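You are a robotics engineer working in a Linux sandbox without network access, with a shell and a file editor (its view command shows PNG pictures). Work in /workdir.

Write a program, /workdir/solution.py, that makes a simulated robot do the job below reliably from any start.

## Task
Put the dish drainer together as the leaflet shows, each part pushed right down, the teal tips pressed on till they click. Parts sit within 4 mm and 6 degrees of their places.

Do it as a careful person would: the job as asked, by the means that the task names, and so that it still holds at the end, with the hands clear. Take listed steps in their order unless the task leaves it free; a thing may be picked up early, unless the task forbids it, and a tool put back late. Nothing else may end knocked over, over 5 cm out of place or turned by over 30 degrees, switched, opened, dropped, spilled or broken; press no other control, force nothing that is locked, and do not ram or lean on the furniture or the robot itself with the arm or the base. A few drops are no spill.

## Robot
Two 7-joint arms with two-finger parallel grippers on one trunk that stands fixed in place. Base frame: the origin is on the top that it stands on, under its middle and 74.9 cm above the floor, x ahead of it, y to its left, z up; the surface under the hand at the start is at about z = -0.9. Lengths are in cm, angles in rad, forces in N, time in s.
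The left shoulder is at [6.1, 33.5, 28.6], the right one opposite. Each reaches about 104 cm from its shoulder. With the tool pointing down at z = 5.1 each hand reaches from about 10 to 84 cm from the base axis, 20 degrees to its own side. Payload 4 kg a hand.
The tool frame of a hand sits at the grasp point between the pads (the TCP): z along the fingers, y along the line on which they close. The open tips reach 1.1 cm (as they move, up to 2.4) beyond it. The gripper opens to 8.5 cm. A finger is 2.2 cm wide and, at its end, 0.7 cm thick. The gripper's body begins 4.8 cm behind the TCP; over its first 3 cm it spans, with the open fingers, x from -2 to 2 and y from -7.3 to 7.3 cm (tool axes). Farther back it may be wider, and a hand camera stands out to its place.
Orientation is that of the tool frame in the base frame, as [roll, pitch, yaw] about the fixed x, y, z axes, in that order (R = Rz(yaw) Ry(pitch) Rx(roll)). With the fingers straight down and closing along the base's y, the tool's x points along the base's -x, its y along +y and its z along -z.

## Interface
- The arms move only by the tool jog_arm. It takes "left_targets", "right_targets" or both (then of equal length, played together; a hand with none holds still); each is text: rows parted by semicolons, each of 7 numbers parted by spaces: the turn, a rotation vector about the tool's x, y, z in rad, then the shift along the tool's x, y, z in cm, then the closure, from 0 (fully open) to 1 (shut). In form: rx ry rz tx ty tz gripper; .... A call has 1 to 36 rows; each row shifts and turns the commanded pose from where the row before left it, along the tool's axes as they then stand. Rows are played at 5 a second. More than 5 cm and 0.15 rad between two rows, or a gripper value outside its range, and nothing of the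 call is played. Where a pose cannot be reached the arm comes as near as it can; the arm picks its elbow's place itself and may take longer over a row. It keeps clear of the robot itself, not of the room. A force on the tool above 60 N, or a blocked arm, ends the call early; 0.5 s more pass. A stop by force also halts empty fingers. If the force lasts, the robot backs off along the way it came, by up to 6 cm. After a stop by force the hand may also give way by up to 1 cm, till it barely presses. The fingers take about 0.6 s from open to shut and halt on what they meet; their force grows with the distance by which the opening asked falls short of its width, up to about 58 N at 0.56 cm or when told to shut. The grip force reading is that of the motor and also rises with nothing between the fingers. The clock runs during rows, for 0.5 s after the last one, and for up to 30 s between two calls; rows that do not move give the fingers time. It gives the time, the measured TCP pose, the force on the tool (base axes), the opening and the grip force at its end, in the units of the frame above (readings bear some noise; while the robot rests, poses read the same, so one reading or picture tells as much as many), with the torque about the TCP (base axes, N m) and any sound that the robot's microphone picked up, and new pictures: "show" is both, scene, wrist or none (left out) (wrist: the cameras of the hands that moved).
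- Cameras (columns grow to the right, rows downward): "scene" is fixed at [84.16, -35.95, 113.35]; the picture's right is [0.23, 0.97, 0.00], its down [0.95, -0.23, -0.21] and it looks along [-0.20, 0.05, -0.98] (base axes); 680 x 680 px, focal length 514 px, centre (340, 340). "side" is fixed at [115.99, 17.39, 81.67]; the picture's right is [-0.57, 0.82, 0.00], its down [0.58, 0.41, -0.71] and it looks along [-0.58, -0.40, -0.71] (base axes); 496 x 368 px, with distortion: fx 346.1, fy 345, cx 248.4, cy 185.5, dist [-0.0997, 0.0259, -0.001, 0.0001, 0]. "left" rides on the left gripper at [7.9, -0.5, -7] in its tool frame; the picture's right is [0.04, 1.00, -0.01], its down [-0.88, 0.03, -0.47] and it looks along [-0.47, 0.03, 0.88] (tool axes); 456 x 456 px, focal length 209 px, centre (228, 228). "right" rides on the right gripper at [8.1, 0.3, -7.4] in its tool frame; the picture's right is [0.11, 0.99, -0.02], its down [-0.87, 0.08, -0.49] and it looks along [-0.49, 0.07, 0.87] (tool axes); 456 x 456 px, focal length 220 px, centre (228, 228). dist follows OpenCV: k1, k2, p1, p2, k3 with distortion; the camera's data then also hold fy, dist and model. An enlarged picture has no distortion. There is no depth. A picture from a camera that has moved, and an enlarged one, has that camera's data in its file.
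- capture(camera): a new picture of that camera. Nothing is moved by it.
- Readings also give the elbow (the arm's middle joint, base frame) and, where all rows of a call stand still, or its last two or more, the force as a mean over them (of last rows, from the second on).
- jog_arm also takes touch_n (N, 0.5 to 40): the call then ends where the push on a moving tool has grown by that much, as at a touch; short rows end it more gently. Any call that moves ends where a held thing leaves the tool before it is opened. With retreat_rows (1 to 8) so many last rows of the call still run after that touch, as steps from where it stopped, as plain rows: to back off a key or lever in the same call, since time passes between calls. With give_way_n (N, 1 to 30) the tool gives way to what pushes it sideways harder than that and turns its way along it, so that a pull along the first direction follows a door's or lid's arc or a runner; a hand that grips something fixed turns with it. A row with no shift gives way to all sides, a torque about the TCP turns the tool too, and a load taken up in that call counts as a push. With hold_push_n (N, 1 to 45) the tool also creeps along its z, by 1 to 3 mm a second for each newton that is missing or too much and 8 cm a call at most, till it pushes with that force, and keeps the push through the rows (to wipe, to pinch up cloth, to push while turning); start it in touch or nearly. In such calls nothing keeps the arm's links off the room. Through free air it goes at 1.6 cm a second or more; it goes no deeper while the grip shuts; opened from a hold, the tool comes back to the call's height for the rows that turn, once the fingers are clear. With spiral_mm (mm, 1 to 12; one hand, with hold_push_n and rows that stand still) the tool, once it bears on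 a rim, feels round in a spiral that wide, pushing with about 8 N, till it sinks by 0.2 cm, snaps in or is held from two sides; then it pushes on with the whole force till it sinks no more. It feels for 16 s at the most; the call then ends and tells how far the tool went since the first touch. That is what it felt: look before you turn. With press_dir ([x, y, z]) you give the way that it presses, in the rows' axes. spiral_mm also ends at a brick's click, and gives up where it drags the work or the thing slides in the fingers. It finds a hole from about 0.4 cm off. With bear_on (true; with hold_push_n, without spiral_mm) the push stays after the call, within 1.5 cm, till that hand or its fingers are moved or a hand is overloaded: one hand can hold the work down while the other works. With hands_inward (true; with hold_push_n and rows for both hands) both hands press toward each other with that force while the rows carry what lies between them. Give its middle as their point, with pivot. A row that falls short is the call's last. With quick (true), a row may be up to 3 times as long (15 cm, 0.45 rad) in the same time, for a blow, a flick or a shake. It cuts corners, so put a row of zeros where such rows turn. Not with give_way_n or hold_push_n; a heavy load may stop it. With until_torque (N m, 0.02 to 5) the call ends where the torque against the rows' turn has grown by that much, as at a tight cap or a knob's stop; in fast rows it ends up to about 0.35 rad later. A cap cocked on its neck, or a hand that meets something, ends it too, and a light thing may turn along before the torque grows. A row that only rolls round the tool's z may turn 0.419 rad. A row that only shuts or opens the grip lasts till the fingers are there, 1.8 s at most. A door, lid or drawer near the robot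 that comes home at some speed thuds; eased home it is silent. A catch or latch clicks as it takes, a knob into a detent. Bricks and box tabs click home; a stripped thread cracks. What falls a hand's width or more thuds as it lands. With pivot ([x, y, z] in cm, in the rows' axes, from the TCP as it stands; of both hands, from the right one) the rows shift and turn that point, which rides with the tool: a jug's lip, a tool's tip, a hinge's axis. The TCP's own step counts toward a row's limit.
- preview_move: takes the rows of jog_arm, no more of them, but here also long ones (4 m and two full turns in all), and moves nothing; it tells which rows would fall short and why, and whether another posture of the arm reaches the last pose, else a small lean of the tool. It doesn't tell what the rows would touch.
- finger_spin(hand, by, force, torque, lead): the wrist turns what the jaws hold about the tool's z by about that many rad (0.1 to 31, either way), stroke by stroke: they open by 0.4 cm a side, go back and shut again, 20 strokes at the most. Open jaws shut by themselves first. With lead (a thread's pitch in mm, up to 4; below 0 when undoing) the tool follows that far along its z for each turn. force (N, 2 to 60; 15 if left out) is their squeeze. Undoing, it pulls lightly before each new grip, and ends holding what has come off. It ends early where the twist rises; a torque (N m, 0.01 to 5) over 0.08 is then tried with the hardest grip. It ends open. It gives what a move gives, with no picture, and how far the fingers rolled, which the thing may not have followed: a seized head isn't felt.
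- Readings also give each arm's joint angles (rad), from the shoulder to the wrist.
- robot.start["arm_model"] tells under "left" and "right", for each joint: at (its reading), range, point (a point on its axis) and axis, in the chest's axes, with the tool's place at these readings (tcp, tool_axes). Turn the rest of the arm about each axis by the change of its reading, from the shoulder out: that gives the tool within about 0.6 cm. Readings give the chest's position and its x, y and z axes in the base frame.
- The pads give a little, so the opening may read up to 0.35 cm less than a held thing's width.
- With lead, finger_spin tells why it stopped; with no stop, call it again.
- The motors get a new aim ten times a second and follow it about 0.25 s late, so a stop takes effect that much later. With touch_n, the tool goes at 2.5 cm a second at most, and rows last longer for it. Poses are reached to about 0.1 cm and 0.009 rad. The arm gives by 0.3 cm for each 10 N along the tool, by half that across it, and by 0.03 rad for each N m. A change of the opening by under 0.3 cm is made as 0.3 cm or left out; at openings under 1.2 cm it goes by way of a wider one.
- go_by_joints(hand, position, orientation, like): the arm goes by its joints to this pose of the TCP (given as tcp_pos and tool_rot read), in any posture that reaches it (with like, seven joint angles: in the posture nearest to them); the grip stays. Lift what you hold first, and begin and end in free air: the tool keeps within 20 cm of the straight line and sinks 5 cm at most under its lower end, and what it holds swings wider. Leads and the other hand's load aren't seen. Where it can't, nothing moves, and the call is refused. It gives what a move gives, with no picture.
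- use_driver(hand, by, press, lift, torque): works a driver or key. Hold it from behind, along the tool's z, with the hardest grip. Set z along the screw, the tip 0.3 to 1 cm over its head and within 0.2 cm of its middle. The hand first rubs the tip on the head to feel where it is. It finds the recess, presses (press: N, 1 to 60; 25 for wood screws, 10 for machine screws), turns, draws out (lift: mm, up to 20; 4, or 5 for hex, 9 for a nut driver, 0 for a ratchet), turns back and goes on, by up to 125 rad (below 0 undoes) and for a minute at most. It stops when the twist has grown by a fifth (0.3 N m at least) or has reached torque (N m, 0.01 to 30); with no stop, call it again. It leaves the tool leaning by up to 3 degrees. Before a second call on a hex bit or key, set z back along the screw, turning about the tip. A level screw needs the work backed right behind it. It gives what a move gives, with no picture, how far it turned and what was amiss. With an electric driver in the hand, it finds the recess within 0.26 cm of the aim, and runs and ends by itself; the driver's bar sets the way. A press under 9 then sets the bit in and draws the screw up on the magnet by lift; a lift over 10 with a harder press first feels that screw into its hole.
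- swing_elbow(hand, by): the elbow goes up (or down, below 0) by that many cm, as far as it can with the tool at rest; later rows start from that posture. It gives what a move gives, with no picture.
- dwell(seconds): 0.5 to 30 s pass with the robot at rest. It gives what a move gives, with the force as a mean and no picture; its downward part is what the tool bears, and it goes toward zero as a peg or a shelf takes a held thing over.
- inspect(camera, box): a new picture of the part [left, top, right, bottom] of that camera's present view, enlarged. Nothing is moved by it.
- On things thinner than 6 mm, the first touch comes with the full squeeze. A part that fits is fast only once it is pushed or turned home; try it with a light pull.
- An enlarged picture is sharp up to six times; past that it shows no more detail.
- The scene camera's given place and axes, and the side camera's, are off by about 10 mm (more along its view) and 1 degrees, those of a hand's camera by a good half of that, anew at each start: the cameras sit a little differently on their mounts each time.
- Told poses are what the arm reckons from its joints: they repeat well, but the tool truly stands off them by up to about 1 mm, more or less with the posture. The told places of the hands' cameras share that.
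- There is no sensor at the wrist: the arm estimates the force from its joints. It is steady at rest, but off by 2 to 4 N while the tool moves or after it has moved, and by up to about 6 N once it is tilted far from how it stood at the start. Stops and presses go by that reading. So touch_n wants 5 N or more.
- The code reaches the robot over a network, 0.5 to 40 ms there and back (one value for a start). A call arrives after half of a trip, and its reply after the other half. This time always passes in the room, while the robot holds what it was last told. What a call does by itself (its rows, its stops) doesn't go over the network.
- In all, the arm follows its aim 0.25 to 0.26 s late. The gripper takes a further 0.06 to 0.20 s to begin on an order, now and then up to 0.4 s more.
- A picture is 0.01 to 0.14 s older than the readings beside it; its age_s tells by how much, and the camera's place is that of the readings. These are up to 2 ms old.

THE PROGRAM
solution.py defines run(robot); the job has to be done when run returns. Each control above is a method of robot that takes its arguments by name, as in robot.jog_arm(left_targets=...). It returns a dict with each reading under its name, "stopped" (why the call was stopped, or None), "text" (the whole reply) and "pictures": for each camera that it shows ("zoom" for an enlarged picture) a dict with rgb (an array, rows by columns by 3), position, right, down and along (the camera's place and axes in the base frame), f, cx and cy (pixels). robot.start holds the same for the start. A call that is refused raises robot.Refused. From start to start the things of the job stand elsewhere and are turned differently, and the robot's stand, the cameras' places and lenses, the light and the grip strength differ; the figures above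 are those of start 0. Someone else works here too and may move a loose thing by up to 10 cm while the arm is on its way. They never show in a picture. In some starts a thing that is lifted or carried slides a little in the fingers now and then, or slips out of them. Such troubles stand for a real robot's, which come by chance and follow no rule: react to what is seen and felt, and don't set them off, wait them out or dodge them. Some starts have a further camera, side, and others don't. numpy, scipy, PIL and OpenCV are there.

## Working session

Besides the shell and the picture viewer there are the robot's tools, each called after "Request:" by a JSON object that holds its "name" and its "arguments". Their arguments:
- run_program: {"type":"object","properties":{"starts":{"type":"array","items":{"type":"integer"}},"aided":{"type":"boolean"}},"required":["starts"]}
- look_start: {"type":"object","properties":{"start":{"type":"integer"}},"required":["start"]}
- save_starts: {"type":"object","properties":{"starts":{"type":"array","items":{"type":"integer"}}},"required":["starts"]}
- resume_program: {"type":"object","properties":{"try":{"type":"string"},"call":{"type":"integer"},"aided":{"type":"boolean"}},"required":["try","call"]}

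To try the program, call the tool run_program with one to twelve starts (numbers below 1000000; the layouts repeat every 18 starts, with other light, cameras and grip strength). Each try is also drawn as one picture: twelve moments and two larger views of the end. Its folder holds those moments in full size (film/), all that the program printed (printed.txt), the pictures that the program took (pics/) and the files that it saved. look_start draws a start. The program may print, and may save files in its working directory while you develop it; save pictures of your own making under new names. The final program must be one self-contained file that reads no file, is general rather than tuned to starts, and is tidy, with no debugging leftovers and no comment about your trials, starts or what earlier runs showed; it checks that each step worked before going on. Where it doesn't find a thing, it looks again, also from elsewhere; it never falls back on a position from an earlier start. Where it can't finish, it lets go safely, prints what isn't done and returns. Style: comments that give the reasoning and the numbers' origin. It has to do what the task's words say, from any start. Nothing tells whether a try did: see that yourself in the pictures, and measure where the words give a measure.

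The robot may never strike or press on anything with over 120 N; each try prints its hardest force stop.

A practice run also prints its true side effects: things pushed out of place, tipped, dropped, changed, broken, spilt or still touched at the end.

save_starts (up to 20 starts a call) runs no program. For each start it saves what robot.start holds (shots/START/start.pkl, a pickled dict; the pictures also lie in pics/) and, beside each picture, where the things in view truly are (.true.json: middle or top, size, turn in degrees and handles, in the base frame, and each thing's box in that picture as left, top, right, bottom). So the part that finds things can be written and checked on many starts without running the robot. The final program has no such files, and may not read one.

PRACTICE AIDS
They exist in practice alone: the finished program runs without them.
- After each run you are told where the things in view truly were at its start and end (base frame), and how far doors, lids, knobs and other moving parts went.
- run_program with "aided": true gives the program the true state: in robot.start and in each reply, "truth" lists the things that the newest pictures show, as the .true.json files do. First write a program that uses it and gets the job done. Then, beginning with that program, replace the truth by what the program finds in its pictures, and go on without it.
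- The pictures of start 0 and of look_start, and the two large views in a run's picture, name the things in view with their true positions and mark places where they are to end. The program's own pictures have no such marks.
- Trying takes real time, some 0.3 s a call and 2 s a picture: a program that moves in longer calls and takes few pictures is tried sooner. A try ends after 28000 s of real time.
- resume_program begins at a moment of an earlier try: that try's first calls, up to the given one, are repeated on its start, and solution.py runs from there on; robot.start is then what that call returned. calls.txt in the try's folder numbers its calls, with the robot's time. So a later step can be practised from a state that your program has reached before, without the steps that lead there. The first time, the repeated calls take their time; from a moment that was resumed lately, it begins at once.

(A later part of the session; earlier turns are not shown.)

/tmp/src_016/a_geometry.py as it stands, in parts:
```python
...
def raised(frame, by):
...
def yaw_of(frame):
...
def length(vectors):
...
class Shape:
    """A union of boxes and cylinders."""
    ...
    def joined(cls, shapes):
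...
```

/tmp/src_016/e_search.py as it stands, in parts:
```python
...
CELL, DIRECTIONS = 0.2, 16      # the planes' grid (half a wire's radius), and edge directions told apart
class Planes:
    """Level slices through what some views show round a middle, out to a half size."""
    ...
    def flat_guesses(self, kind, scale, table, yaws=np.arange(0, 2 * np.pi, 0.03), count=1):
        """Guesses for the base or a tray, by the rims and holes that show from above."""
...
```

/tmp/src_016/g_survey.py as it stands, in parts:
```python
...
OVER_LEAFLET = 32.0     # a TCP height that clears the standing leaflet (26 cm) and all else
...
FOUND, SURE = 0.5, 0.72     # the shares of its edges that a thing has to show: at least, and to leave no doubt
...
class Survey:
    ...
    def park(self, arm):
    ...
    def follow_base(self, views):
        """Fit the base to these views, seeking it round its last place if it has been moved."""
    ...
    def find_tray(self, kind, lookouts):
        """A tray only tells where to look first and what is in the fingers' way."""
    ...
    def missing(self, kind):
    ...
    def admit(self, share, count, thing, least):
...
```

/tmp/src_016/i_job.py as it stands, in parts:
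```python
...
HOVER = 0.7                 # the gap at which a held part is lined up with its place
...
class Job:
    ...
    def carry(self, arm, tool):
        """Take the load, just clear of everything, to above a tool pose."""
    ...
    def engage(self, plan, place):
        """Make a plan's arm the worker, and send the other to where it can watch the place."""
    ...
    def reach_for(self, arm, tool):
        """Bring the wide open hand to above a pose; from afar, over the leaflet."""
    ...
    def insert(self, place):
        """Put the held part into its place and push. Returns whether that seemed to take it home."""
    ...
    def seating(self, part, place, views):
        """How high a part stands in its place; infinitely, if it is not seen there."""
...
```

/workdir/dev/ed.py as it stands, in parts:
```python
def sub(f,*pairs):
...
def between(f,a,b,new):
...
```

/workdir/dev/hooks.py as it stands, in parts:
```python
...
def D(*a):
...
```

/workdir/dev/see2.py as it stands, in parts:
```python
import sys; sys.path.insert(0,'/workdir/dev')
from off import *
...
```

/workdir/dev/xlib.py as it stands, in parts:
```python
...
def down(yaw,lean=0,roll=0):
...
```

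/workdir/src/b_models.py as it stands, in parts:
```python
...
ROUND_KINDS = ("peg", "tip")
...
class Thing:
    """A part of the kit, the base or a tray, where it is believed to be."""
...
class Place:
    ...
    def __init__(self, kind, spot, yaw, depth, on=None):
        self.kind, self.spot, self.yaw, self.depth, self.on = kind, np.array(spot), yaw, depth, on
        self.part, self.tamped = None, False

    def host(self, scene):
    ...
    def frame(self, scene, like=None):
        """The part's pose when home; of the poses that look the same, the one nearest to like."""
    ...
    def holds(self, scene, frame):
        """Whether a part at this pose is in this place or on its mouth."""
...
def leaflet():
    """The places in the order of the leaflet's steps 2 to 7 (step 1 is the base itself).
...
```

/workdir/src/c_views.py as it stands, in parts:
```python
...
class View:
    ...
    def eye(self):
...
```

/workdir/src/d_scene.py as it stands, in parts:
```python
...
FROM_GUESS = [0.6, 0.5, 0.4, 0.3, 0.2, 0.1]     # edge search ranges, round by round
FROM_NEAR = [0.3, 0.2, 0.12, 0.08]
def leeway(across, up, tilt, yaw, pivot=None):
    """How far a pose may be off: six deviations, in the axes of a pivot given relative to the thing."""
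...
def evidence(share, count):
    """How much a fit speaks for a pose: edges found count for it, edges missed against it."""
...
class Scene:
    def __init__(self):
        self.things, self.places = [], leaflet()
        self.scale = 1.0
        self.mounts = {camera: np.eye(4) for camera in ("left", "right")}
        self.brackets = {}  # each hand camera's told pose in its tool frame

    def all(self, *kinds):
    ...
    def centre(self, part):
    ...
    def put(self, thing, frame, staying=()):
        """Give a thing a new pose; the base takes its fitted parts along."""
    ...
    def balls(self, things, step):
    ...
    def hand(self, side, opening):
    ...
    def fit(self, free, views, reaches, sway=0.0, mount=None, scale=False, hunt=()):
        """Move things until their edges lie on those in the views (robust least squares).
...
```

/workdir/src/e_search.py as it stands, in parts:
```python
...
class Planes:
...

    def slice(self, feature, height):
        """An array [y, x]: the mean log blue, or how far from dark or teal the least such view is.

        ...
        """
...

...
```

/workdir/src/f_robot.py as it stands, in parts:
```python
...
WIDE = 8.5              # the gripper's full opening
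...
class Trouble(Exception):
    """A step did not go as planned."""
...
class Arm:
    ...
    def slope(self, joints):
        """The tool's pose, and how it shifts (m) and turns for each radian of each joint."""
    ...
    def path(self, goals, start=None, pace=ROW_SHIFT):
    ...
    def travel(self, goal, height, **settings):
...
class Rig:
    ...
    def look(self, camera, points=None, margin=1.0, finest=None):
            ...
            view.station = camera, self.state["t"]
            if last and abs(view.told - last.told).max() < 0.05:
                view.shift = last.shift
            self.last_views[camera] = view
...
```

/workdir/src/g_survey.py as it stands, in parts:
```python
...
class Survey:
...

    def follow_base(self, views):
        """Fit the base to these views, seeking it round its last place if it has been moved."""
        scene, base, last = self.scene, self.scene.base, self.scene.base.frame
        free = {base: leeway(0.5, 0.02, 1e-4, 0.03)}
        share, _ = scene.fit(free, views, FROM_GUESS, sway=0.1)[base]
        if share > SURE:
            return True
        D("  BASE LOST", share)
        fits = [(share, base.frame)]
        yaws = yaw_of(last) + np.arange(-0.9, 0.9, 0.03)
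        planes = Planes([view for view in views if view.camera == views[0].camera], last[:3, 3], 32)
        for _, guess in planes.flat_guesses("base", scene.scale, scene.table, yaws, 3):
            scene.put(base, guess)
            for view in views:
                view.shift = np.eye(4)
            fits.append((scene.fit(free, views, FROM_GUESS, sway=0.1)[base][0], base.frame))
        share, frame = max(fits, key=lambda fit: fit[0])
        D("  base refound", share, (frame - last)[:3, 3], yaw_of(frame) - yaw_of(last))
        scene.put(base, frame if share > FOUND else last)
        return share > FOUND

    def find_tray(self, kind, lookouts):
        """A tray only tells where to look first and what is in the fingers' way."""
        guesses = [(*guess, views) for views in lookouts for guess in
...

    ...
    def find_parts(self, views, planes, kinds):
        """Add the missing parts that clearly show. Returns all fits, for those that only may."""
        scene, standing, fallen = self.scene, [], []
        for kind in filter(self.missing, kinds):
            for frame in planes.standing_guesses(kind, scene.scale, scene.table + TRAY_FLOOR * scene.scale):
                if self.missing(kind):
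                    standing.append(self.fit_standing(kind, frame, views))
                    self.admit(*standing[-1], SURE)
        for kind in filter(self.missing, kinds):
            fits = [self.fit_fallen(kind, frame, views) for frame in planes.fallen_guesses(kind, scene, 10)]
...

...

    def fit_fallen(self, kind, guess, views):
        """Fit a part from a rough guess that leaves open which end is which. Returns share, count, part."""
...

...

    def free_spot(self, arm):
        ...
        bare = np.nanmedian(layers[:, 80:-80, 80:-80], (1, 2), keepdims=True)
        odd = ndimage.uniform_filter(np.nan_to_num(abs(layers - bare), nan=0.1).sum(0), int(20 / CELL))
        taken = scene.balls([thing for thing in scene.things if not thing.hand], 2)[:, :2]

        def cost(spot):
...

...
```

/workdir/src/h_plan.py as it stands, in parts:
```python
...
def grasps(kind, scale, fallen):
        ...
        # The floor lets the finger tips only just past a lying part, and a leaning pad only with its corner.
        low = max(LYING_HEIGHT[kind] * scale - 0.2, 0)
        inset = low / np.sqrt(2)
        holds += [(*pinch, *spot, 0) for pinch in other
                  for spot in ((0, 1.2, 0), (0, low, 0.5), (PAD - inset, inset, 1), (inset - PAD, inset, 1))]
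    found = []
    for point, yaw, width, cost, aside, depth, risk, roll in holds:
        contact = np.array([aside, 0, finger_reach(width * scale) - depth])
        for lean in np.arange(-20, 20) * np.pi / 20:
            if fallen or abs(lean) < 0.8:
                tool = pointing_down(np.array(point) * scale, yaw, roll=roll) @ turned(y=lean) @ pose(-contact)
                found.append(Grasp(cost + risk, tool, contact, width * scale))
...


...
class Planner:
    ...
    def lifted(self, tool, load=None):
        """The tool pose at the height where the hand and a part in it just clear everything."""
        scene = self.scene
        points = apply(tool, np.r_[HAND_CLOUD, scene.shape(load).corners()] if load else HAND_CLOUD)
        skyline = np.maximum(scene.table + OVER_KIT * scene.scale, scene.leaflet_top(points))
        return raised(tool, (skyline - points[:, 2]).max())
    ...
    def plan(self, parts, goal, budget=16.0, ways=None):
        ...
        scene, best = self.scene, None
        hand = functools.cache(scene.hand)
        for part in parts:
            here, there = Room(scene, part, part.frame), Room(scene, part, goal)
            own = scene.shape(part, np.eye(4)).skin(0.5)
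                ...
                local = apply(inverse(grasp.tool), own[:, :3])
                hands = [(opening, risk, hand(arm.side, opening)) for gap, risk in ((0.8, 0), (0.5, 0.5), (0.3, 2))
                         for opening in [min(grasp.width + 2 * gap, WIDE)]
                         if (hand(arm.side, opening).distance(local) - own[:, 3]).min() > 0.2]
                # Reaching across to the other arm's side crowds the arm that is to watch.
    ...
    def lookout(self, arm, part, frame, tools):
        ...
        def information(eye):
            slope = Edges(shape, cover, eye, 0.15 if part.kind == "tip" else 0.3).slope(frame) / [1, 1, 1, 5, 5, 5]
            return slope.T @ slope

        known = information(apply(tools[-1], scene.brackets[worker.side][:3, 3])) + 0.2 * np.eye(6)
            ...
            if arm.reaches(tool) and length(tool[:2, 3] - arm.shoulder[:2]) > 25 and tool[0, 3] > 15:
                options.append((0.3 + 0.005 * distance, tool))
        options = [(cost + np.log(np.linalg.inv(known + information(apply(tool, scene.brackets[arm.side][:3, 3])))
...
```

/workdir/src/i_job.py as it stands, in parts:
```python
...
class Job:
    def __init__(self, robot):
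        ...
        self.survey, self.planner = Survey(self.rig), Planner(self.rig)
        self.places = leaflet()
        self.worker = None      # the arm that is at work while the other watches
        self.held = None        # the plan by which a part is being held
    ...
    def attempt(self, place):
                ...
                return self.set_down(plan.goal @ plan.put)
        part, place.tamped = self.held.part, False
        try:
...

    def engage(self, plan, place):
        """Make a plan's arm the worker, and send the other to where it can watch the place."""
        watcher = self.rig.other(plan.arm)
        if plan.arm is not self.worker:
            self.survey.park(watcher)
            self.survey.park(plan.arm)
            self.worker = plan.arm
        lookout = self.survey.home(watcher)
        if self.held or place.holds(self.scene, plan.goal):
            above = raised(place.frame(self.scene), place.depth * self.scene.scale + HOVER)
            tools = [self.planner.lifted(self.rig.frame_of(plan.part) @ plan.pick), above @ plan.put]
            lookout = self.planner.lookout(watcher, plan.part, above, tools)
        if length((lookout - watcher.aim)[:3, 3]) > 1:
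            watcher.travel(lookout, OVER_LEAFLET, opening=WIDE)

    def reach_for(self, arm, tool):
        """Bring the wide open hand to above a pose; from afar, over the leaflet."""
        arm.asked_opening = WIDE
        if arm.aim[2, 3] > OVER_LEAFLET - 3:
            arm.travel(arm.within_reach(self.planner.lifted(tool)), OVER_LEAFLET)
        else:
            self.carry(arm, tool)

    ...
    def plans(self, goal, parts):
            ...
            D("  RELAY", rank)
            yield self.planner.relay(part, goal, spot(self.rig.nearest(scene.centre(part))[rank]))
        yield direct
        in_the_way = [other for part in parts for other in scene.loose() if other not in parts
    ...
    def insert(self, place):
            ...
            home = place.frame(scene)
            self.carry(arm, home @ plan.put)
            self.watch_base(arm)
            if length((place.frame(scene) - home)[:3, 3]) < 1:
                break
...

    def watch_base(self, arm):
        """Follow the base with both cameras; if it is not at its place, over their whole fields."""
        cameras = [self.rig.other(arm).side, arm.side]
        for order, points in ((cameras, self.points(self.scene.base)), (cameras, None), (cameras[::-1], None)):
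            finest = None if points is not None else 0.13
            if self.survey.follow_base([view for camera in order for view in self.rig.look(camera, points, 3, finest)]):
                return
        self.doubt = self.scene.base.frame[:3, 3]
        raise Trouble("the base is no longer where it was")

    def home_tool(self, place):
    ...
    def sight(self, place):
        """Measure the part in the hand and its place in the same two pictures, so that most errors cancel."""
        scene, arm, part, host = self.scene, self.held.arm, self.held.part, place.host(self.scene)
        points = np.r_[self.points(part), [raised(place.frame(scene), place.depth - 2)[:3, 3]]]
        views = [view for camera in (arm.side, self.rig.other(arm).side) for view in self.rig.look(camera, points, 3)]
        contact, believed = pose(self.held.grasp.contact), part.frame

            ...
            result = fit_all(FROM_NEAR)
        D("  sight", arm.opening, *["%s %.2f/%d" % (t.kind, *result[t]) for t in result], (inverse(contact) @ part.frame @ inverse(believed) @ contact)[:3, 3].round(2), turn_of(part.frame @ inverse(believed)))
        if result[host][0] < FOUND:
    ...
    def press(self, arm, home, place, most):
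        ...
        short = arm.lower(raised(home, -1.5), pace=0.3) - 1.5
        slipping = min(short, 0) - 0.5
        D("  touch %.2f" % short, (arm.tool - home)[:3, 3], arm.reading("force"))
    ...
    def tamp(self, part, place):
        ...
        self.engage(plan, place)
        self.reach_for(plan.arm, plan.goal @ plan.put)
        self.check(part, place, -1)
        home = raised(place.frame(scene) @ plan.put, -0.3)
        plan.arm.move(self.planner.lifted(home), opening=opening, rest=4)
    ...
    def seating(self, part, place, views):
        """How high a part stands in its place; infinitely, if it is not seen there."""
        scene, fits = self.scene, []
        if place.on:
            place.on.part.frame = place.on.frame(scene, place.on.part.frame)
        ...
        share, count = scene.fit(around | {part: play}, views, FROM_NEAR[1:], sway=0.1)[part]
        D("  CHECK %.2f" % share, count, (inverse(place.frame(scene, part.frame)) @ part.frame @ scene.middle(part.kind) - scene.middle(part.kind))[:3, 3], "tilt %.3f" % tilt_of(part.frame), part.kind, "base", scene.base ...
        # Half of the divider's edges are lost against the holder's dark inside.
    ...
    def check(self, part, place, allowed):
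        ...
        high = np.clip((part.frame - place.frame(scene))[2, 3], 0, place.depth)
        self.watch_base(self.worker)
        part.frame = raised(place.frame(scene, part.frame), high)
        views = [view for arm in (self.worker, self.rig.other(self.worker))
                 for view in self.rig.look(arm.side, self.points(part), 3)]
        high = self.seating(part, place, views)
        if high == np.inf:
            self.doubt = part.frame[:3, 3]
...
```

View /tmp/m.png

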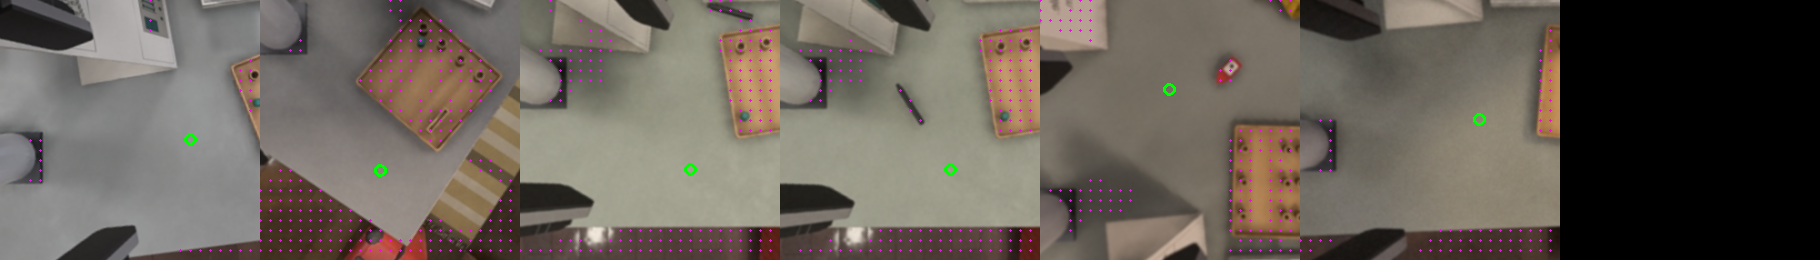

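```bash
cd /workdir/dev && cat > /tmp/e.py <<'EOF'
import sys; sys.path.insert(0,'/workdir/dev')
from ed import *
sub('src/f_robot.py',('''            if last and abs(view.told - last.told).max() < 0.05:
''','''            if last and abs(view.told - last.told).max() < 0.05:    # the arm has not moved, nor has its error
'''))
sub('src/d_scene.py',('''        self.scale = 1.0
''','''        self.scale = 1.0
        self.clutter = {}   # for each side, points in what has been seen on the table besides the kit
'''))
between('src/g_survey.py','    def follow_base(self','    def find_tray(','''    def follow_base(self, views):
        """Fit the base to these views, seeking it round its last place if it has been moved."""
        scene, base, last = self.scene, self.scene.base, self.scene.base.frame

        def fit_from(frame):
            scene.put(base, frame)
            for view in views:
                view.shift = np.eye(4)
            return scene.fit({base: leeway(0.5, 0.02, 1e-4, 0.03)}, views, FROM_GUESS, sway=0.1)[base][0]

        if fit_from(last) > SURE:
            return True
        yaws, guesses = yaw_of(last) + np.arange(-0.9, 0.9, 0.03), [last]
        for _, group in itertools.groupby(views, lambda view: view.camera):
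            planes = Planes(list(group), last[:3, 3], 32)
            guesses += [frame for _, frame in planes.flat_guesses("base", scene.scale, scene.table, yaws, 3)]
        share = fit_from(max(guesses, key=fit_from))
        D("  BASE refound", share, (base.frame - last)[:3, 3], yaw_of(base.frame) - yaw_of(last))
        if share < FOUND:
            scene.put(base, last)
        return share >= FOUND

''')
sub('src/g_survey.py',
('''        scene, standing, fallen = self.scene, [], []
''','''        scene, standing, fallen = self.scene, [], []
        for place in scene.places:
            if (place.kind in kinds and self.missing(place.kind) and place.tried and not place.part
                    and planes.holds(place.frame(scene)[:3, 3])):
                standing.append(self.fit_seated(Thing(place.kind, place.frame(scene)), place, views))
                self.admit(*standing[-1], SURE)
'''),
('''    def fit_fallen(self''','''    def fit_seated(self, part, place, views):
        """Fit a part that is in its place, if perhaps not right down. Returns share, count, part."""
        scene, fits = self.scene, []
        if place.on:
            place.on.part.frame = place.on.frame(scene, place.on.part.frame)
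        around = {place.host(scene): leeway(0.03, 0.02, 0.008, 0.02), scene.base: leeway(0.3, 0.05, 1e-4, 0.01)}
        play = leeway(0.08, 0.15, 0.02 if "hoop" in part.kind else 0.008, 0.008)    # hoops rock in their sockets
        scene.fit(around, views, FROM_NEAR, sway=0.1)
        for height in (0, 0.5, 1.1):
            part.frame = raised(place.frame(scene, part.frame), height)
            share, count = scene.fit({part: play}, views, FROM_NEAR[1:3], hunt=[part])[part]
            fits.append((evidence(share - 0.06 * height, count), part.frame))
        part.frame = max(fits, key=lambda fit: fit[0])[1]
        return *scene.fit(around | {part: play}, views, FROM_NEAR[1:], sway=0.1)[part], part

    def fit_fallen(self'''),
('''        odd = ndimage.uniform_filter(np.nan_to_num(abs(layers - bare), nan=0.1).sum(0), int(20 / CELL))
        taken = scene.balls([thing for thing in scene.things if not thing.hand], 2)[:, :2]
''','''        odd = np.nan_to_num(abs(layers - bare), nan=0.1).sum(0)
        known = scene.balls([thing for thing in scene.things if not thing.hand], 2)[:, :2]
        marks = planes.corner + np.argwhere(ndimage.uniform_filter(odd, 10).T[::10, ::10] > 0.4) * 10 * CELL
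        scene.clutter[arm.side] = [(*mark, scene.table + height, 1.5) for mark in marks
                                   if length(known - mark).min() > 3 for height in (4, 7)]
        odd, taken = ndimage.uniform_filter(odd, int(20 / CELL)), np.r_[known, marks]
'''))
sub('src/d_scene.py',('for each side, points in what','for each side, balls in what'))
sub('src/e_search.py',('''    def slice(self''','''    def holds(self, point):
        return (abs((point[:2] - self.corner) / CELL / self.size - 0.5) < 0.5).all()

    def slice(self'''))
sub('src/b_models.py',('self.part, self.tamped = None, False','self.part, self.tried, self.tamped = None, False, False'))
between('src/i_job.py','        scene, fits = self.scene, []\n        if place.on:','        D("  CHECK','''        scene = self.scene
        share, count, _ = self.survey.fit_seated(part, place, views)
''')
between('src/i_job.py','    def engage(self','    def reach_for(','''    def engage(self, plan, place):
        """Make a plan's arm the worker, and send the other to where it is out of the way and can watch."""
        watcher = self.rig.other(plan.arm)
        if plan.arm is not self.worker:
            self.survey.park(watcher)
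            self.survey.park(plan.arm)
            self.worker = plan.arm
        if self.held or place.holds(self.scene, plan.goal):
            self.post_watcher(plan, place, self.planner.lifted(self.rig.frame_of(plan.part) @ plan.pick))
        else:
            self.survey.park(watcher)

    def post_watcher(self, plan, place, *by_way_of):
        """Have the other arm look at a place, clear of the worker's way there."""
        watcher = self.rig.other(plan.arm)
        above = raised(place.frame(self.scene), place.depth * self.scene.scale + HOVER)
        lookout = self.planner.lookout(watcher, plan.part, above, [*by_way_of, above @ plan.put])
        if length((lookout - watcher.aim)[:3, 3]) > 1:
            D("  lookout", len(by_way_of), lookout[:3, 3])
            watcher.travel(lookout, OVER_LEAFLET, opening=WIDE)

''')
sub('src/i_job.py',('        self.places = leaflet()\n','        self.places = self.scene.places\n'),
('''            self.carry(arm, home @ plan.put)
''','''            self.carry(arm, home @ plan.put)
            self.post_watcher(plan, place)
'''),
('''        self.reach_for(plan.arm, plan.goal @ plan.put)
''','''        self.reach_for(plan.arm, plan.goal @ plan.put)
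        self.post_watcher(plan, place)
'''),
('part, place.tamped = self.held.part, False','part, place.tried, place.tamped = self.held.part, True, False'),
('''        cameras = [self.rig.other(arm).side, arm.side]
        for order, points in ((cameras, self.points(self.scene.base)), (cameras, None), (cameras[::-1], None)):
            finest = None if points is not None else 0.13
            if self.survey.follow_base([view for camera in order for view in self.rig.look(camera, points, 3, finest)]):
                return
        self.doubt = self.scene.base.frame[:3, 3]
        raise Trouble("the base is no longer where it was")
''','''        if not (self.survey.follow_base(self.both_views(self.points(self.scene.base)))
                or self.survey.follow_base(self.both_views(None, finest=0.13))):
            self.doubt = self.scene.base.frame[:3, 3]
            raise Trouble("the base is no longer where it was")
'''),
('''    def watch_base(self, arm):''','''    def both_views(self, points, finest=None):
        """Pictures from both hands. The worker's comes first, so that fits go by its reckoning."""
        return [view for arm in (self.worker, self.rig.other(self.worker))
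                for view in self.rig.look(arm.side, points, 3, finest)]

    def watch_base(self):'''),
('self.watch_base(arm)','self.watch_base()'),('self.watch_base(self.worker)','self.watch_base()'),
('''        views = [view for camera in (arm.side, self.rig.other(arm).side) for view in self.rig.look(camera, points, 3)]
''','''        views = self.both_views(points)
'''),
('''        scene, arm, part, host = self.scene, self.held.arm, self.held.part, place.host(self.scene)
''','''        scene, part, host = self.scene, self.held.part, place.host(self.scene)
'''),
('D("  sight", arm.opening,','D("  sight", len(views), self.worker.opening,'),
('''        views = [view for arm in (self.worker, self.rig.other(self.worker))
                 for view in self.rig.look(arm.side, self.points(part), 3)]
        high = self.seating(part, place, views)
''','''        high = self.seating(part, place, self.both_views(self.points(part)))
'''),
('slipping = min(short, 0) - 0.5','slipping = min(short, 0) - (0.2 if place.kind == "tip" else 0.5)'),
('''            yield self.planner.relay(part, goal, spot(self.rig.nearest(scene.centre(part))[rank]))
''','''            relay = self.planner.relay(part, goal, spot(self.rig.nearest(scene.centre(part))[rank]))
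            if relay:   # it is of no use if taking the part is the awkward bit
                yield direct if direct and direct.cost < relay.cost + 3 else relay
'''))
sub('src/h_plan.py',
('''        hand = functools.cache(scene.hand)
''','''        hand = functools.cache(scene.hand)
        closing = functools.cache(lambda side, *openings: Shape.joined([hand(side, opening) for opening in openings]))
'''),
('''                hands = [(opening, risk, hand(arm.side, opening)) for gap, risk in ((0.8, 0), (0.5, 0.5), (0.3, 2))
                         for opening in [min(grasp.width + 2 * gap, WIDE)]
''','''                hands = [(opening, risk, closing(arm.side, opening, grasp.width))
                         for gap, risk in ((0.8, 0), (0.5, 0.5), (0.3, 2)) for opening in [min(grasp.width + 2 * gap, WIDE)]
'''),
('''            return slope.T @ slope
''','''            return slope.T @ slope * min(1, 45 / length(eye - target)) ** 2
'''),
('options.append((0.3 + 0.005 * distance, tool))','options.append((0.4, tool))'),
('''        low = max(LYING_HEIGHT[kind] * scale - 0.2, 0)
        inset = low / np.sqrt(2)
        holds += [(*pinch, *spot, 0) for pinch in other
                  for spot in ((0, 1.2, 0), (0, low, 0.5), (PAD - inset, inset, 1), (inset - PAD, inset, 1))]
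''','''        low = max(LYING_HEIGHT[kind] * scale - 0.2, 0)
        inset = low / np.sqrt(2)
        spots = [(0, 1.2, 0), (0, low, 0.5), (PAD - inset, inset, 1), (inset - PAD, inset, 1)]
        if kind in ROUND_KINDS:     # these roll into corners, where the fingers have to stay over the rims
            spots += [(aside, low / 3, 2 + abs(aside)) for aside in (0, -0.45, 0.45, -0.85, 0.85)]
        rolls = (0, np.pi / 2) if kind == "tip" else (0,)   # a tip is as long as wide, and can be taken by its ends
        holds += [(*pinch, *spot, roll) for pinch in other for spot in spots for roll in rolls]
'''),
('''            if fallen or abs(lean) < 0.8:
''','''            if abs(lean) < (0.1 if roll == np.pi / 2 else np.inf if fallen else 0.8):
'''))
EOF
python3 /tmp/e.py; python3 t14.py | cut -c1-150
```

```text
016_start31 [ 60.733 -21.149   1.391] [-10.784  -8.4     2.158] [ 0.102 -0.995  0.001]
covered False
2
(6.0, 1.2, 0.8, [-0.4, 0.0, 2.2], [-0.08, 0.8, -0.59], [inf, inf])
(6.0, 1.2, 0.8, [0.4, 0.0, 2.2], [-0.08, 0.8, -0.59], [inf, inf])
016_start29 [ 69.376 -15.198   1.759] [-13.19   -8.655   2.327] [-0.998  0.062 -0.001]
covered False
3
(4.8, 0.3, 0.5, [-0.8, 0.0, 2.2], [0.04, 0.71, -0.71], [inf, inf])
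(4.9, 0.3, 0.8, [-0.8, 0.0, 2.2], [0.04, 0.71, -0.71], [inf, inf])
(5.3, 0.7, 0.3, [-0.8, 0.0, 2.2], [0.04, 0.71, -0.71], [inf, inf])
```

```bash
cd /workdir && ls -la src dev | head -80 && wc src/*.py && cat dev/build.sh
```

```text
dev:
total 164
drwxr-xr-x 2 agent agent 4096 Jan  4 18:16 .
drwxr-xr-x 9 agent agent 4096 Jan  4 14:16 ..
-rw-r--r-- 1 agent agent  421 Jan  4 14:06 a.py
-rwxr-xr-x 1 agent agent  305 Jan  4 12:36 build.sh
-rw-r--r-- 1 agent agent  639 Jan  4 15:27 calls.py
-rw-r--r-- 1 agent agent 1068 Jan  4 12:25 common.py
-rw-r--r-- 1 agent agent 5340 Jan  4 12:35 dims.py
-rw-r--r-- 1 agent agent 2848 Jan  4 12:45 dims2.py
-rw-r--r-- 1 agent agent  360 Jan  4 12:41 ed.py
-rw-r--r-- 1 agent agent  482 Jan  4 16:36 ev.sh
-rw-r--r-- 1 agent agent 3618 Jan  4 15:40 hooks.py
-rw-r--r-- 1 agent agent 2717 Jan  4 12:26 leafH.pkl
-rw-r--r-- 1 agent agent  630 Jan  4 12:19 mont.py
-rw-r--r-- 1 agent agent 2076 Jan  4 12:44 off.py
-rw-r--r-- 1 agent agent  233 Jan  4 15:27 see.py
-rw-r--r-- 1 agent agent  248 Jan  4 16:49 see2.py
-rwxr-xr-x 1 agent agent  238 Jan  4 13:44 show.sh
-rw-r--r-- 1 agent agent 1414 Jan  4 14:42 sum.py
-rw-r--r-- 1 agent agent 1250 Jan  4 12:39 t1.py
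-rw-r--r-- 1 agent agent 1212 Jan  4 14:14 t10.py
-rw-r--r-- 1 agent agent 1780 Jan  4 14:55 t11.py
-rw-r--r-- 1 agent agent  407 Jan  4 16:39 t12.py
-rw-r--r-- 1 agent agent  753 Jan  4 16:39 t13.py
-rw-r--r-- 1 agent agent 1372 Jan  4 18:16 t14.py
-rw-r--r-- 1 agent agent 1355 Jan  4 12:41 t2.py
-rw-r--r-- 1 agent agent 1049 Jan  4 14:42 t3.py
-rw-r--r-- 1 agent agent  918 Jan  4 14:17 t4.py
-rw-r--r-- 1 agent agent 1149 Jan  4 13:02 t5.py
-rw-r--r-- 1 agent agent 1668 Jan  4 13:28 t6.py
-rw-r--r-- 1 agent agent 1695 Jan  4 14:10 t7.py
-rw-r--r-- 1 agent agent  956 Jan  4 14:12 t8.py
-rw-r--r-- 1 agent agent 1152 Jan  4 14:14 t9.py
-rw-r--r-- 1 agent agent 1337 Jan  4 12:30 t_ik.py
-rw-r--r-- 1 agent agent  744 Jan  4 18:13 touch.py
-rw-r--r-- 1 agent agent  438 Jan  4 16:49 tr.py
-rw-r--r-- 1 agent agent 1615 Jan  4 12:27 x1.py
-rw-r--r-- 1 agent agent  895 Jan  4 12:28 x2.py
-rw-r--r-- 1 agent agent 2469 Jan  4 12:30 x3.py
-rw-r--r-- 1 agent agent 2579 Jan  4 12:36 x4.py
-rw-r--r-- 1 agent agent 3537 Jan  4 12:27 xlib.py

src:
total 140
drwxr-xr-x 2 agent agent  4096 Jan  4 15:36 .
drwxr-xr-x 9 agent agent  4096 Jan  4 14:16 ..
-rw-r--r-- 1 agent agent  8026 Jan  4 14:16 a_geometry.py
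-rw-r--r-- 1 agent agent  8301 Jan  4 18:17 b_models.py
-rw-r--r-- 1 agent agent  7495 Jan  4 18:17 c_views.py
-rw-r--r-- 1 agent agent 10653 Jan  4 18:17 d_scene.py
-rw-r--r-- 1 agent agent 10743 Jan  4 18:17 e_search.py
-rw-r--r-- 1 agent agent 18545 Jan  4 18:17 f_robot.py
-rw-r--r-- 1 agent agent 19916 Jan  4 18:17 g_survey.py
-rw-r--r-- 1 agent agent 16195 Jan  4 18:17 h_plan.py
-rw-r--r-- 1 agent agent 24047 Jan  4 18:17 i_job.py
   203   1052   8026 src/a_geometry.py
   167   1260   8301 src/b_models.py
   139    962   7495 src/c_views.py
   211   1272  10653 src/d_scene.py
   168   1319  10743 src/e_search.py
   354   2220  18545 src/f_robot.py
   336   2260  19916 src/g_survey.py
   258   2219  16195 src/h_plan.py
   458   2674  24047 src/i_job.py
  2294  15238 123921 total
#!/bin/bash
# build.sh [extra main]  -> solution.py with dev hooks ; build.sh final -> clean
cd /workdir
if [ "$1" = final ]; then cat src/[0a-z]_*.py | grep -v '^\s*D(' > solution.py
else cat src/[0a-z]_*.py $1 dev/hooks.py > solution.py; fi
python3 -c "import ast;ast.parse(open('solution.py').read())"
```

```bash
cd /workdir && cat src/h_plan.py
```

```text
# --------------------------------------------------------------------------
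# Planning: how to hold the parts, and from where to watch.
# --------------------------------------------------------------------------

LET_GO = 0.4    # by how much the fingers open to let go; the hoops leave room for little more
APPROACH = 2.2  # how far the hand comes and goes along its fingers; farther off it moves straight down or up
PAD = 1.1       # half a finger's width
AWKWARD = 10.5  # the cost above which a plan is a last resort; parts that stand cost 0 to 8

# tool is in the part's frame; contact is the pinched point in the tool frame.
Grasp = collections.namedtuple("Grasp", "cost tool contact width")
# pick is the tool's pose in the part's frame, put its pose in the goal's frame.
Plan = collections.namedtuple("Plan", "cost part arm grasp opening pick put goal")

# Points that roughly enclose the wrist, the camera and the fingers, in the tool frame.
FINGER_TIPS = np.array([*itertools.product((-PAD, PAD), (-2, 2), (2.4,))])
HAND_CLOUD = np.array([*itertools.product((-4, 4), (-4, 4), range(-35, -6, 7)), *itertools.product((9.5,), (-2, 2), (-7, -13)),
                       *itertools.product((0,), (-5, 5), (1.1,)), *itertools.product((0,), (-7.3, 7.3), (-4,)), *FINGER_TIPS])


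def has_fallen(frame):
    return tilt_of(frame) > 0.3


def before(tool, above=2.3):
    """The pose from which the hand comes to a grasp; by default that of its last look."""
    return raised(tool @ pose((0, 0, -APPROACH)), above)


def pinches(kind):
    """Where a part is pinched, and where else once it has fallen: point, yaw of the hand, width, cost."""
    top, across = HEIGHT[kind], np.pi / 2
    if "hoop" in kind:      # by the bar, or by a leg
        return ([((x, 0, top - WIRE), 0, 2 * WIRE, 0.4 * abs(x)) for x in (0, -0.8, 0.8, -1.6, 1.6)],
                [((x, 0, top - 2.5 - down), yaw, 2 * WIRE, 1 + 0.4 * down) for x in (-HOOP_SPAN, HOOP_SPAN)
                 for yaw in (0, across) for down in np.arange(0, top - 3, 1.2)])
    if kind == "holder":    # right across, or by an end wall
        return ([((0, y, 7.3), across, 5.6, 0.3 * abs(y)) for y in (0, -1.5, 1.5, -3, 3)]
                + [((0, y, 7.3), 0, 0.28, 3) for y in (-4.36, 4.36)],
                [((0, y, z), across, 5.6, 1) for y in (-3, 0, 3) for z in (1.3, 4.25)]
                + [((x, y, 7.7), 0, 0.28, 3) for x in (-1, 0, 1) for y in (-4.36, 4.36)])
    if kind == "divider":   # by the faces of its tab, or by its edges or other faces
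        return ([((0, 0, 9.7), 0, 0.4, 0)],
                [((0, 0, 9.8), across, 2.74, 0.5)] + [((0, 0, z), across, 4.9, 1) for z in (1.5, 4, 6.5)]
                + [((x, 0, z), 0, 0.4, 1) for x, z in ((0, 1), (-1.5, 4), (1.5, 4))])
    if kind == "peg":
        return [((0, 0, 7.4), 0, 1.2, 0)], [((0, 0, z), 0, 1.2, 0.3 * (7.4 - z)) for z in np.arange(7.4, 0, -1.3)]
    return [((0, 0, 0.9), 0, 1.7, 0)], [((0, 0, 0.7), 0, 1.7, 0)]


# How far the finger tips go past the pinched point; the deeper, the more a part can slide and still be held.
DEPTHS = {"low hoop": (1.7, 1.0, 0.5), "tall hoop": (1.7, 1.0, 0.5), "holder": (1.5, 0.4),
          "divider": (1.4, 0.5), "peg": (1.3, 0.6), "tip": (0.6, 0.3, 0.1)}
LYING_HEIGHT = {"low hoop": WIRE, "tall hoop": WIRE, "holder": 0.9, "divider": 0.2, "peg": 0.6, "tip": 0.85}


def grasps(kind, scale, fallen):
    """All ways to hold a part, from every side."""
    usual, other = pinches(kind)
    # Each pinch with: where on the pad (aside, deep), and a roll; a round bar can be taken aslant.
    holds = [(*pinch, 0, depth, 0.4 * rank, roll) for pinch in usual for rank, depth in enumerate(DEPTHS[kind])
             for roll in (np.arange(-2 - 6 * fallen, 3 + 6 * fallen) * 0.15 if "hoop" in kind else [0])]
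    if fallen:
        # The floor lets the finger tips only just past a lying part, and a leaning pad only with its corner.
        low = max(LYING_HEIGHT[kind] * scale - 0.2, 0)
        inset = low / np.sqrt(2)
        spots = [(0, 1.2, 0), (0, low, 0.5), (PAD - inset, inset, 1), (inset - PAD, inset, 1)]
        if kind in ROUND_KINDS:     # these roll into corners, where the fingers have to stay over the rims
            spots += [(aside, low / 3, 2 + abs(aside)) for aside in (0, -0.45, 0.45, -0.85, 0.85)]
        rolls = (0, np.pi / 2) if kind == "tip" else (0,)   # a tip is as long as wide, and can be taken by its ends
        holds += [(*pinch, *spot, roll) for pinch in other for spot in spots for roll in rolls]
    found = []
    for point, yaw, width, cost, aside, depth, risk, roll in holds:
        contact = np.array([aside, 0, finger_reach(width * scale) - depth])
        for lean in np.arange(-20, 20) * np.pi / 20:
            if abs(lean) < (0.1 if roll == np.pi / 2 else np.inf if fallen else 0.8):
                tool = pointing_down(np.array(point) * scale, yaw, roll=roll) @ turned(y=lean) @ pose(-contact)
                found.append(Grasp(cost + risk, tool, contact, width * scale))
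    return found


def slant(tools):
    """A cost for leaning the hand, and more for tipping the line on which it closes."""
    lean, roll = np.arccos(np.clip(-tools[..., 2, 2], -1, 1)), np.arcsin(np.clip(tools[..., 2, 1], -1, 1))
    return lean + 1.5 * lean ** 2 + abs(roll)


class Room:
    """What is in a hand's way round a part that is, or is to be, at some pose."""

    def __init__(self, scene, part, frame):
        self.scene, self.foot = scene, scene.shape(part, frame).corners()[:, 2].min()
        others = [thing for thing in scene.things if thing is not part and not thing.hand]
        flats = [thing for thing in others if thing.kind in FLAT_KINDS]
        self.ground, self.low = Shape.joined([scene.shape(thing) for thing in flats]), scene.balls(flats, 0.8)
        # The hand comes from above, so it cannot get under a bar.
        bars = scene.balls([thing for thing in others if "hoop" in thing.kind], 0.8)
        curtains = np.concatenate([bars - [0, 0, drop, 0] for drop in (2, 4, 6)])
        self.parts = np.r_[scene.balls([thing for thing in others if thing not in flats], 0.8),
                           curtains[curtains[:, 2] > scene.table + 3]]
        # Whether the part would catch on another on its way up.
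        own = scene.shape(part, frame).skin(0.8)[:, None]
        self.covered = ((length((self.parts - own)[..., :2]) < (self.parts + own)[..., 3] - 0.3)
                        & ((self.parts - own)[..., 2] > 0.3)).any()
        count = 24 if part.kind in ROUND_KINDS else 2
        self.twins = np.array([frame @ turned(z=2 * np.pi * i / count) for i in range(count)])

    def tools(self, grasp):
        """The poses for a grasp in which the hand leans by 57 degrees at most, with the fingers over the table."""
        tools = self.twins @ grasp.tool
        lowest = tools[:, 2, 3] - abs(tools[:, 2, :3]) @ [PAD, grasp.width / 2 + 1, finger_reach(grasp.width)]
        return tools[(tools[:, 2, 2] < -0.54) & (lowest > self.scene.table)]

    def crowding(self, hand, tool, wanted):
        """A cost for how near the hand comes to other parts (wanted cm is ample) and to the ground."""
        def gap(balls):
            local = apply(inverse(tool), balls[:, :3])
            near = (abs(local[:, :2]) < np.minimum([4, 8] - local[:, 2:], 12)).all(1) & (local[:, 2] < 3.5)
            return (hand.distance(local[near]) - balls[near, 3]).min(initial=9)

        corners = apply(tool, hand.corners())
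        to_ground = min(self.ground.distance(corners[corners[:, 2] < self.scene.table + 4]).min(initial=9),
                        corners[:, 2].min() - self.scene.table)
        passed = np.r_[self.parts, self.parts + np.append(APPROACH * tool[:3, 2], 0)]   # as the approach meets them
        to_parts = gap(passed) if to_ground > 0.08 else 0
        if to_parts < 0.1 or (to_ground := min(to_ground, gap(self.low))) < 0.08:
            return np.inf
        return 6 * max(0, 1 - to_parts / wanted) ** 2 + 3 * max(0, 1 - to_ground / 0.3) ** 2


class Planner:
    def __init__(self, rig):
        self.rig, self.scene = rig, rig.scene
        self.shunned = []   # tool poses at which taking a part has failed

    def lifted(self, tool, load=None):
        """The tool pose at the height where the hand and a part in it just clear everything."""
        scene = self.scene
        points = apply(tool, np.r_[HAND_CLOUD, scene.shape(load).corners()] if load else HAND_CLOUD)
        skyline = np.maximum(scene.table + OVER_KIT * scene.scale, scene.leaflet_top(points))
        return raised(tool, (skyline - points[:, 2]).max())

    def strain(self, arm, tool, foot):
        """A cost for how hard a pose, and the lift from it, are on the arm, and for risking the leaflet."""
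        top = raised(tool, self.scene.table + OVER_KIT * self.scene.scale - foot)
        if (arm.stretch(top) > ARM_REACH + 1.5      # the lift may slant a little
                or not all(map(arm.reaches, (tool, before(tool), arm.within_reach(top))))):
            return np.inf
        cloud = apply(tool, HAND_CLOUD)
        failures = sum(length(apply(other, FINGER_TIPS) - apply(tool, FINGER_TIPS)).max() < 0.8 for other in self.shunned)
        return (slant(tool) + 0.1 * arm.twist(tool) ** 2 + 0.012 * max(0, arm.stretch(top) - 66) ** 2 + 3 * failures
                + 1.5 * np.clip(self.scene.leaflet_top(cloud) - cloud[:, 2] - 2, 0, 7).max())

    def best_pose(self, arm, room, grasp, hands, wanted, budget, yaw=None):
        """The cheapest (cost, tool pose, opening) for a grasp in a room, among (opening, its cost, shape)."""
        best = (budget, None, None)
        tools = [(self.strain(arm, tool, room.foot) + (0 if yaw is None else wrap(yaw_of(tool) - yaw) ** 2), tool)
                 for tool in room.tools(grasp)]
        for opening, cost, hand in hands:
            for strain, tool in sorted(tools, key=lambda entry: entry[0]):
                if cost + strain < best[0]:
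                    best = min(best, (cost + strain + room.crowding(hand, tool, wanted), tool, opening),
                               key=lambda entry: entry[0])
        return best

    def plan(self, parts, goal, budget=16.0, ways=None):
        """The cheapest way to take one of the parts to a goal pose, or None."""
        scene, best = self.scene, None
        hand = functools.cache(scene.hand)
        closing = functools.cache(lambda side, *openings: Shape.joined([hand(side, opening) for opening in openings]))
        for part in parts:
            here, there = Room(scene, part, part.frame), Room(scene, part, goal)
            own = scene.shape(part, np.eye(4)).skin(0.5)
            options = [(grasp.cost + sum(slant(room.tools(grasp)).min(initial=np.inf) for room in (here, there)), grasp)
                       for grasp in ways or grasps(part.kind, scene.scale, has_fallen(part.frame))]
            for (least, grasp), arm in itertools.product(sorted(options, key=lambda option: option[0]),
                                                         self.rig.arms.values()):
                if least >= budget:
                    break
                local = apply(inverse(grasp.tool), own[:, :3])
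                hands = [(opening, risk, closing(arm.side, opening, grasp.width))
                         for gap, risk in ((0.8, 0), (0.5, 0.5), (0.3, 2)) for opening in [min(grasp.width + 2 * gap, WIDE)]
                         if (hand(arm.side, opening).distance(local) - own[:, 3]).min() > 0.2]
                # Reaching across to the other arm's side crowds the arm that is to watch.
                across = arm is self.rig.nearest(part.frame[:3, 3])[1]
                cost = grasp.cost + 0.5 * across + 4 * here.covered
                first, pick, opening = self.best_pose(arm, here, grasp, hands, 1.0, budget - cost)
                if pick is None:
                    continue
                # The fingers hide a tip, unless the gap between them faces the watching camera.
                yaw = np.sign(arm.shoulder[1]) if part.kind == "tip" and not has_fallen(part.frame) else None
                parting = [(grasp.width + LET_GO, 0, hand(arm.side, grasp.width + LET_GO))]
                second, put, _ = self.best_pose(arm, there, grasp, parting, 0.2, budget - cost - first, yaw)
                if put is not None:
                    budget = cost + first + second
                    best = Plan(budget, part, arm, grasp, opening, inverse(part.frame) @ pick, inverse(goal) @ put, goal)
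        return best

    def relay(self, part, goal, spot):
        """A plan to put a part on a free spot, so that it can be taken from there to the goal."""
        scene, best = self.scene, None
        quarters = {"holder": (0, 1), "tip": (0, 1)}.get(part.kind, (1,))    # the others do not stand by themselves
        stops = []
        for quarter, yaw in itertools.product(quarters, np.arange(8) * np.pi / 4):
            stop = self.resting(part, spot, turned(z=yaw) @ turned(x=quarter * np.pi / 2))
            now, part.frame = part.frame, stop
            onward = self.plan([part], goal, AWKWARD)
            part.frame = now
            stops += [(onward.cost, stop)] if onward else []
        budget = 24.0
        for onward, stop in sorted(stops, key=lambda entry: entry[0]):
            if plan := self.plan([part], stop, min(budget - onward, 16)):
                best, budget = plan, plan.cost + onward - 0.5
        return best

    def removal(self, part, spot):
        """A plan to set a part down on a free spot as it is; it is freer there, and may topple into a better pose."""
        plans = (self.plan([part], self.resting(part, spot, turned(z=yaw) @ part.frame)) for yaw in np.arange(4) * np.pi / 2)
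        return next(filter(None, plans), None)

    def resting(self, part, spot, turn):
        """The pose in which a part, turned so, has its middle over a spot and just touches it."""
        frame = pose(spot, turn[:3, :3]) @ inverse(self.scene.middle(part.kind))
        balls = self.scene.shape(part, frame).skin(0.4)
        return raised(frame, spot[2] - (balls[:, 2] - balls[:, 3]).min())

    def lookout(self, arm, part, frame, tools):
        """A pose from which this arm's camera best watches the other arm work.

        The other hand passes through the tool poses and at the last has the part at frame.
        Its own camera sees the part from one side only; the second view should add the rest.
        """
        scene, worker = self.scene, self.rig.other(arm)
        shape, target = scene.shape(part, frame), frame[:3, 3]
        cover = [scene.shape(t) for t in scene.things if t is not part] + [scene.hand(worker.side, 1.2).at(tools[-1])]
        swept = np.concatenate([worker.skeleton(joints) for joints in worker.postures(worker.path(tools))[::-3]])

        def information(eye):
            slope = Edges(shape, cover, eye, 0.15 if part.kind == "tip" else 0.3).slope(frame) / [1, 1, 1, 5, 5, 5]
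            return slope.T @ slope * min(1, 45 / length(eye - target)) ** 2

        known = information(apply(tools[-1], scene.brackets[worker.side][:3, 3])) + 0.2 * np.eye(6)
        options = [(0, arm.aim)] * self.rig.sees(arm.side, target)
        for azimuth, distance in itertools.product(np.sign(arm.shoulder[1]) * np.arange(0.5, 2.7, 0.21), (28, 38, 50)):
            eye = np.append(target[:2] + distance * np.array([np.cos(azimuth), np.sin(azimuth)]), 38)
            tool = arm.looking_at(target, eye, arm.bearing(eye) + np.clip(wrap(azimuth - arm.bearing(eye)), -1, 1))
            tool[2, 3] = OVER_LEAFLET
            if arm.reaches(tool) and length(tool[:2, 3] - arm.shoulder[:2]) > 25 and tool[0, 3] > 15:
                options.append((0.4, tool))
        options = [(cost + np.log(np.linalg.inv(known + information(apply(tool, scene.brackets[arm.side][:3, 3])))
                                  .diagonal()[:5].sum()), tool) for cost, tool in options]
        for _, tool in sorted(options, key=lambda option: option[0]):
            joints = arm.postures(arm.path([tool]))[-1]
            if tool[2, 3] > OVER_LEAFLET - 3 and length(arm.skeleton(joints)[:, None] - swept).min() > 17:
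                return tool
        return Survey.home(arm)
```

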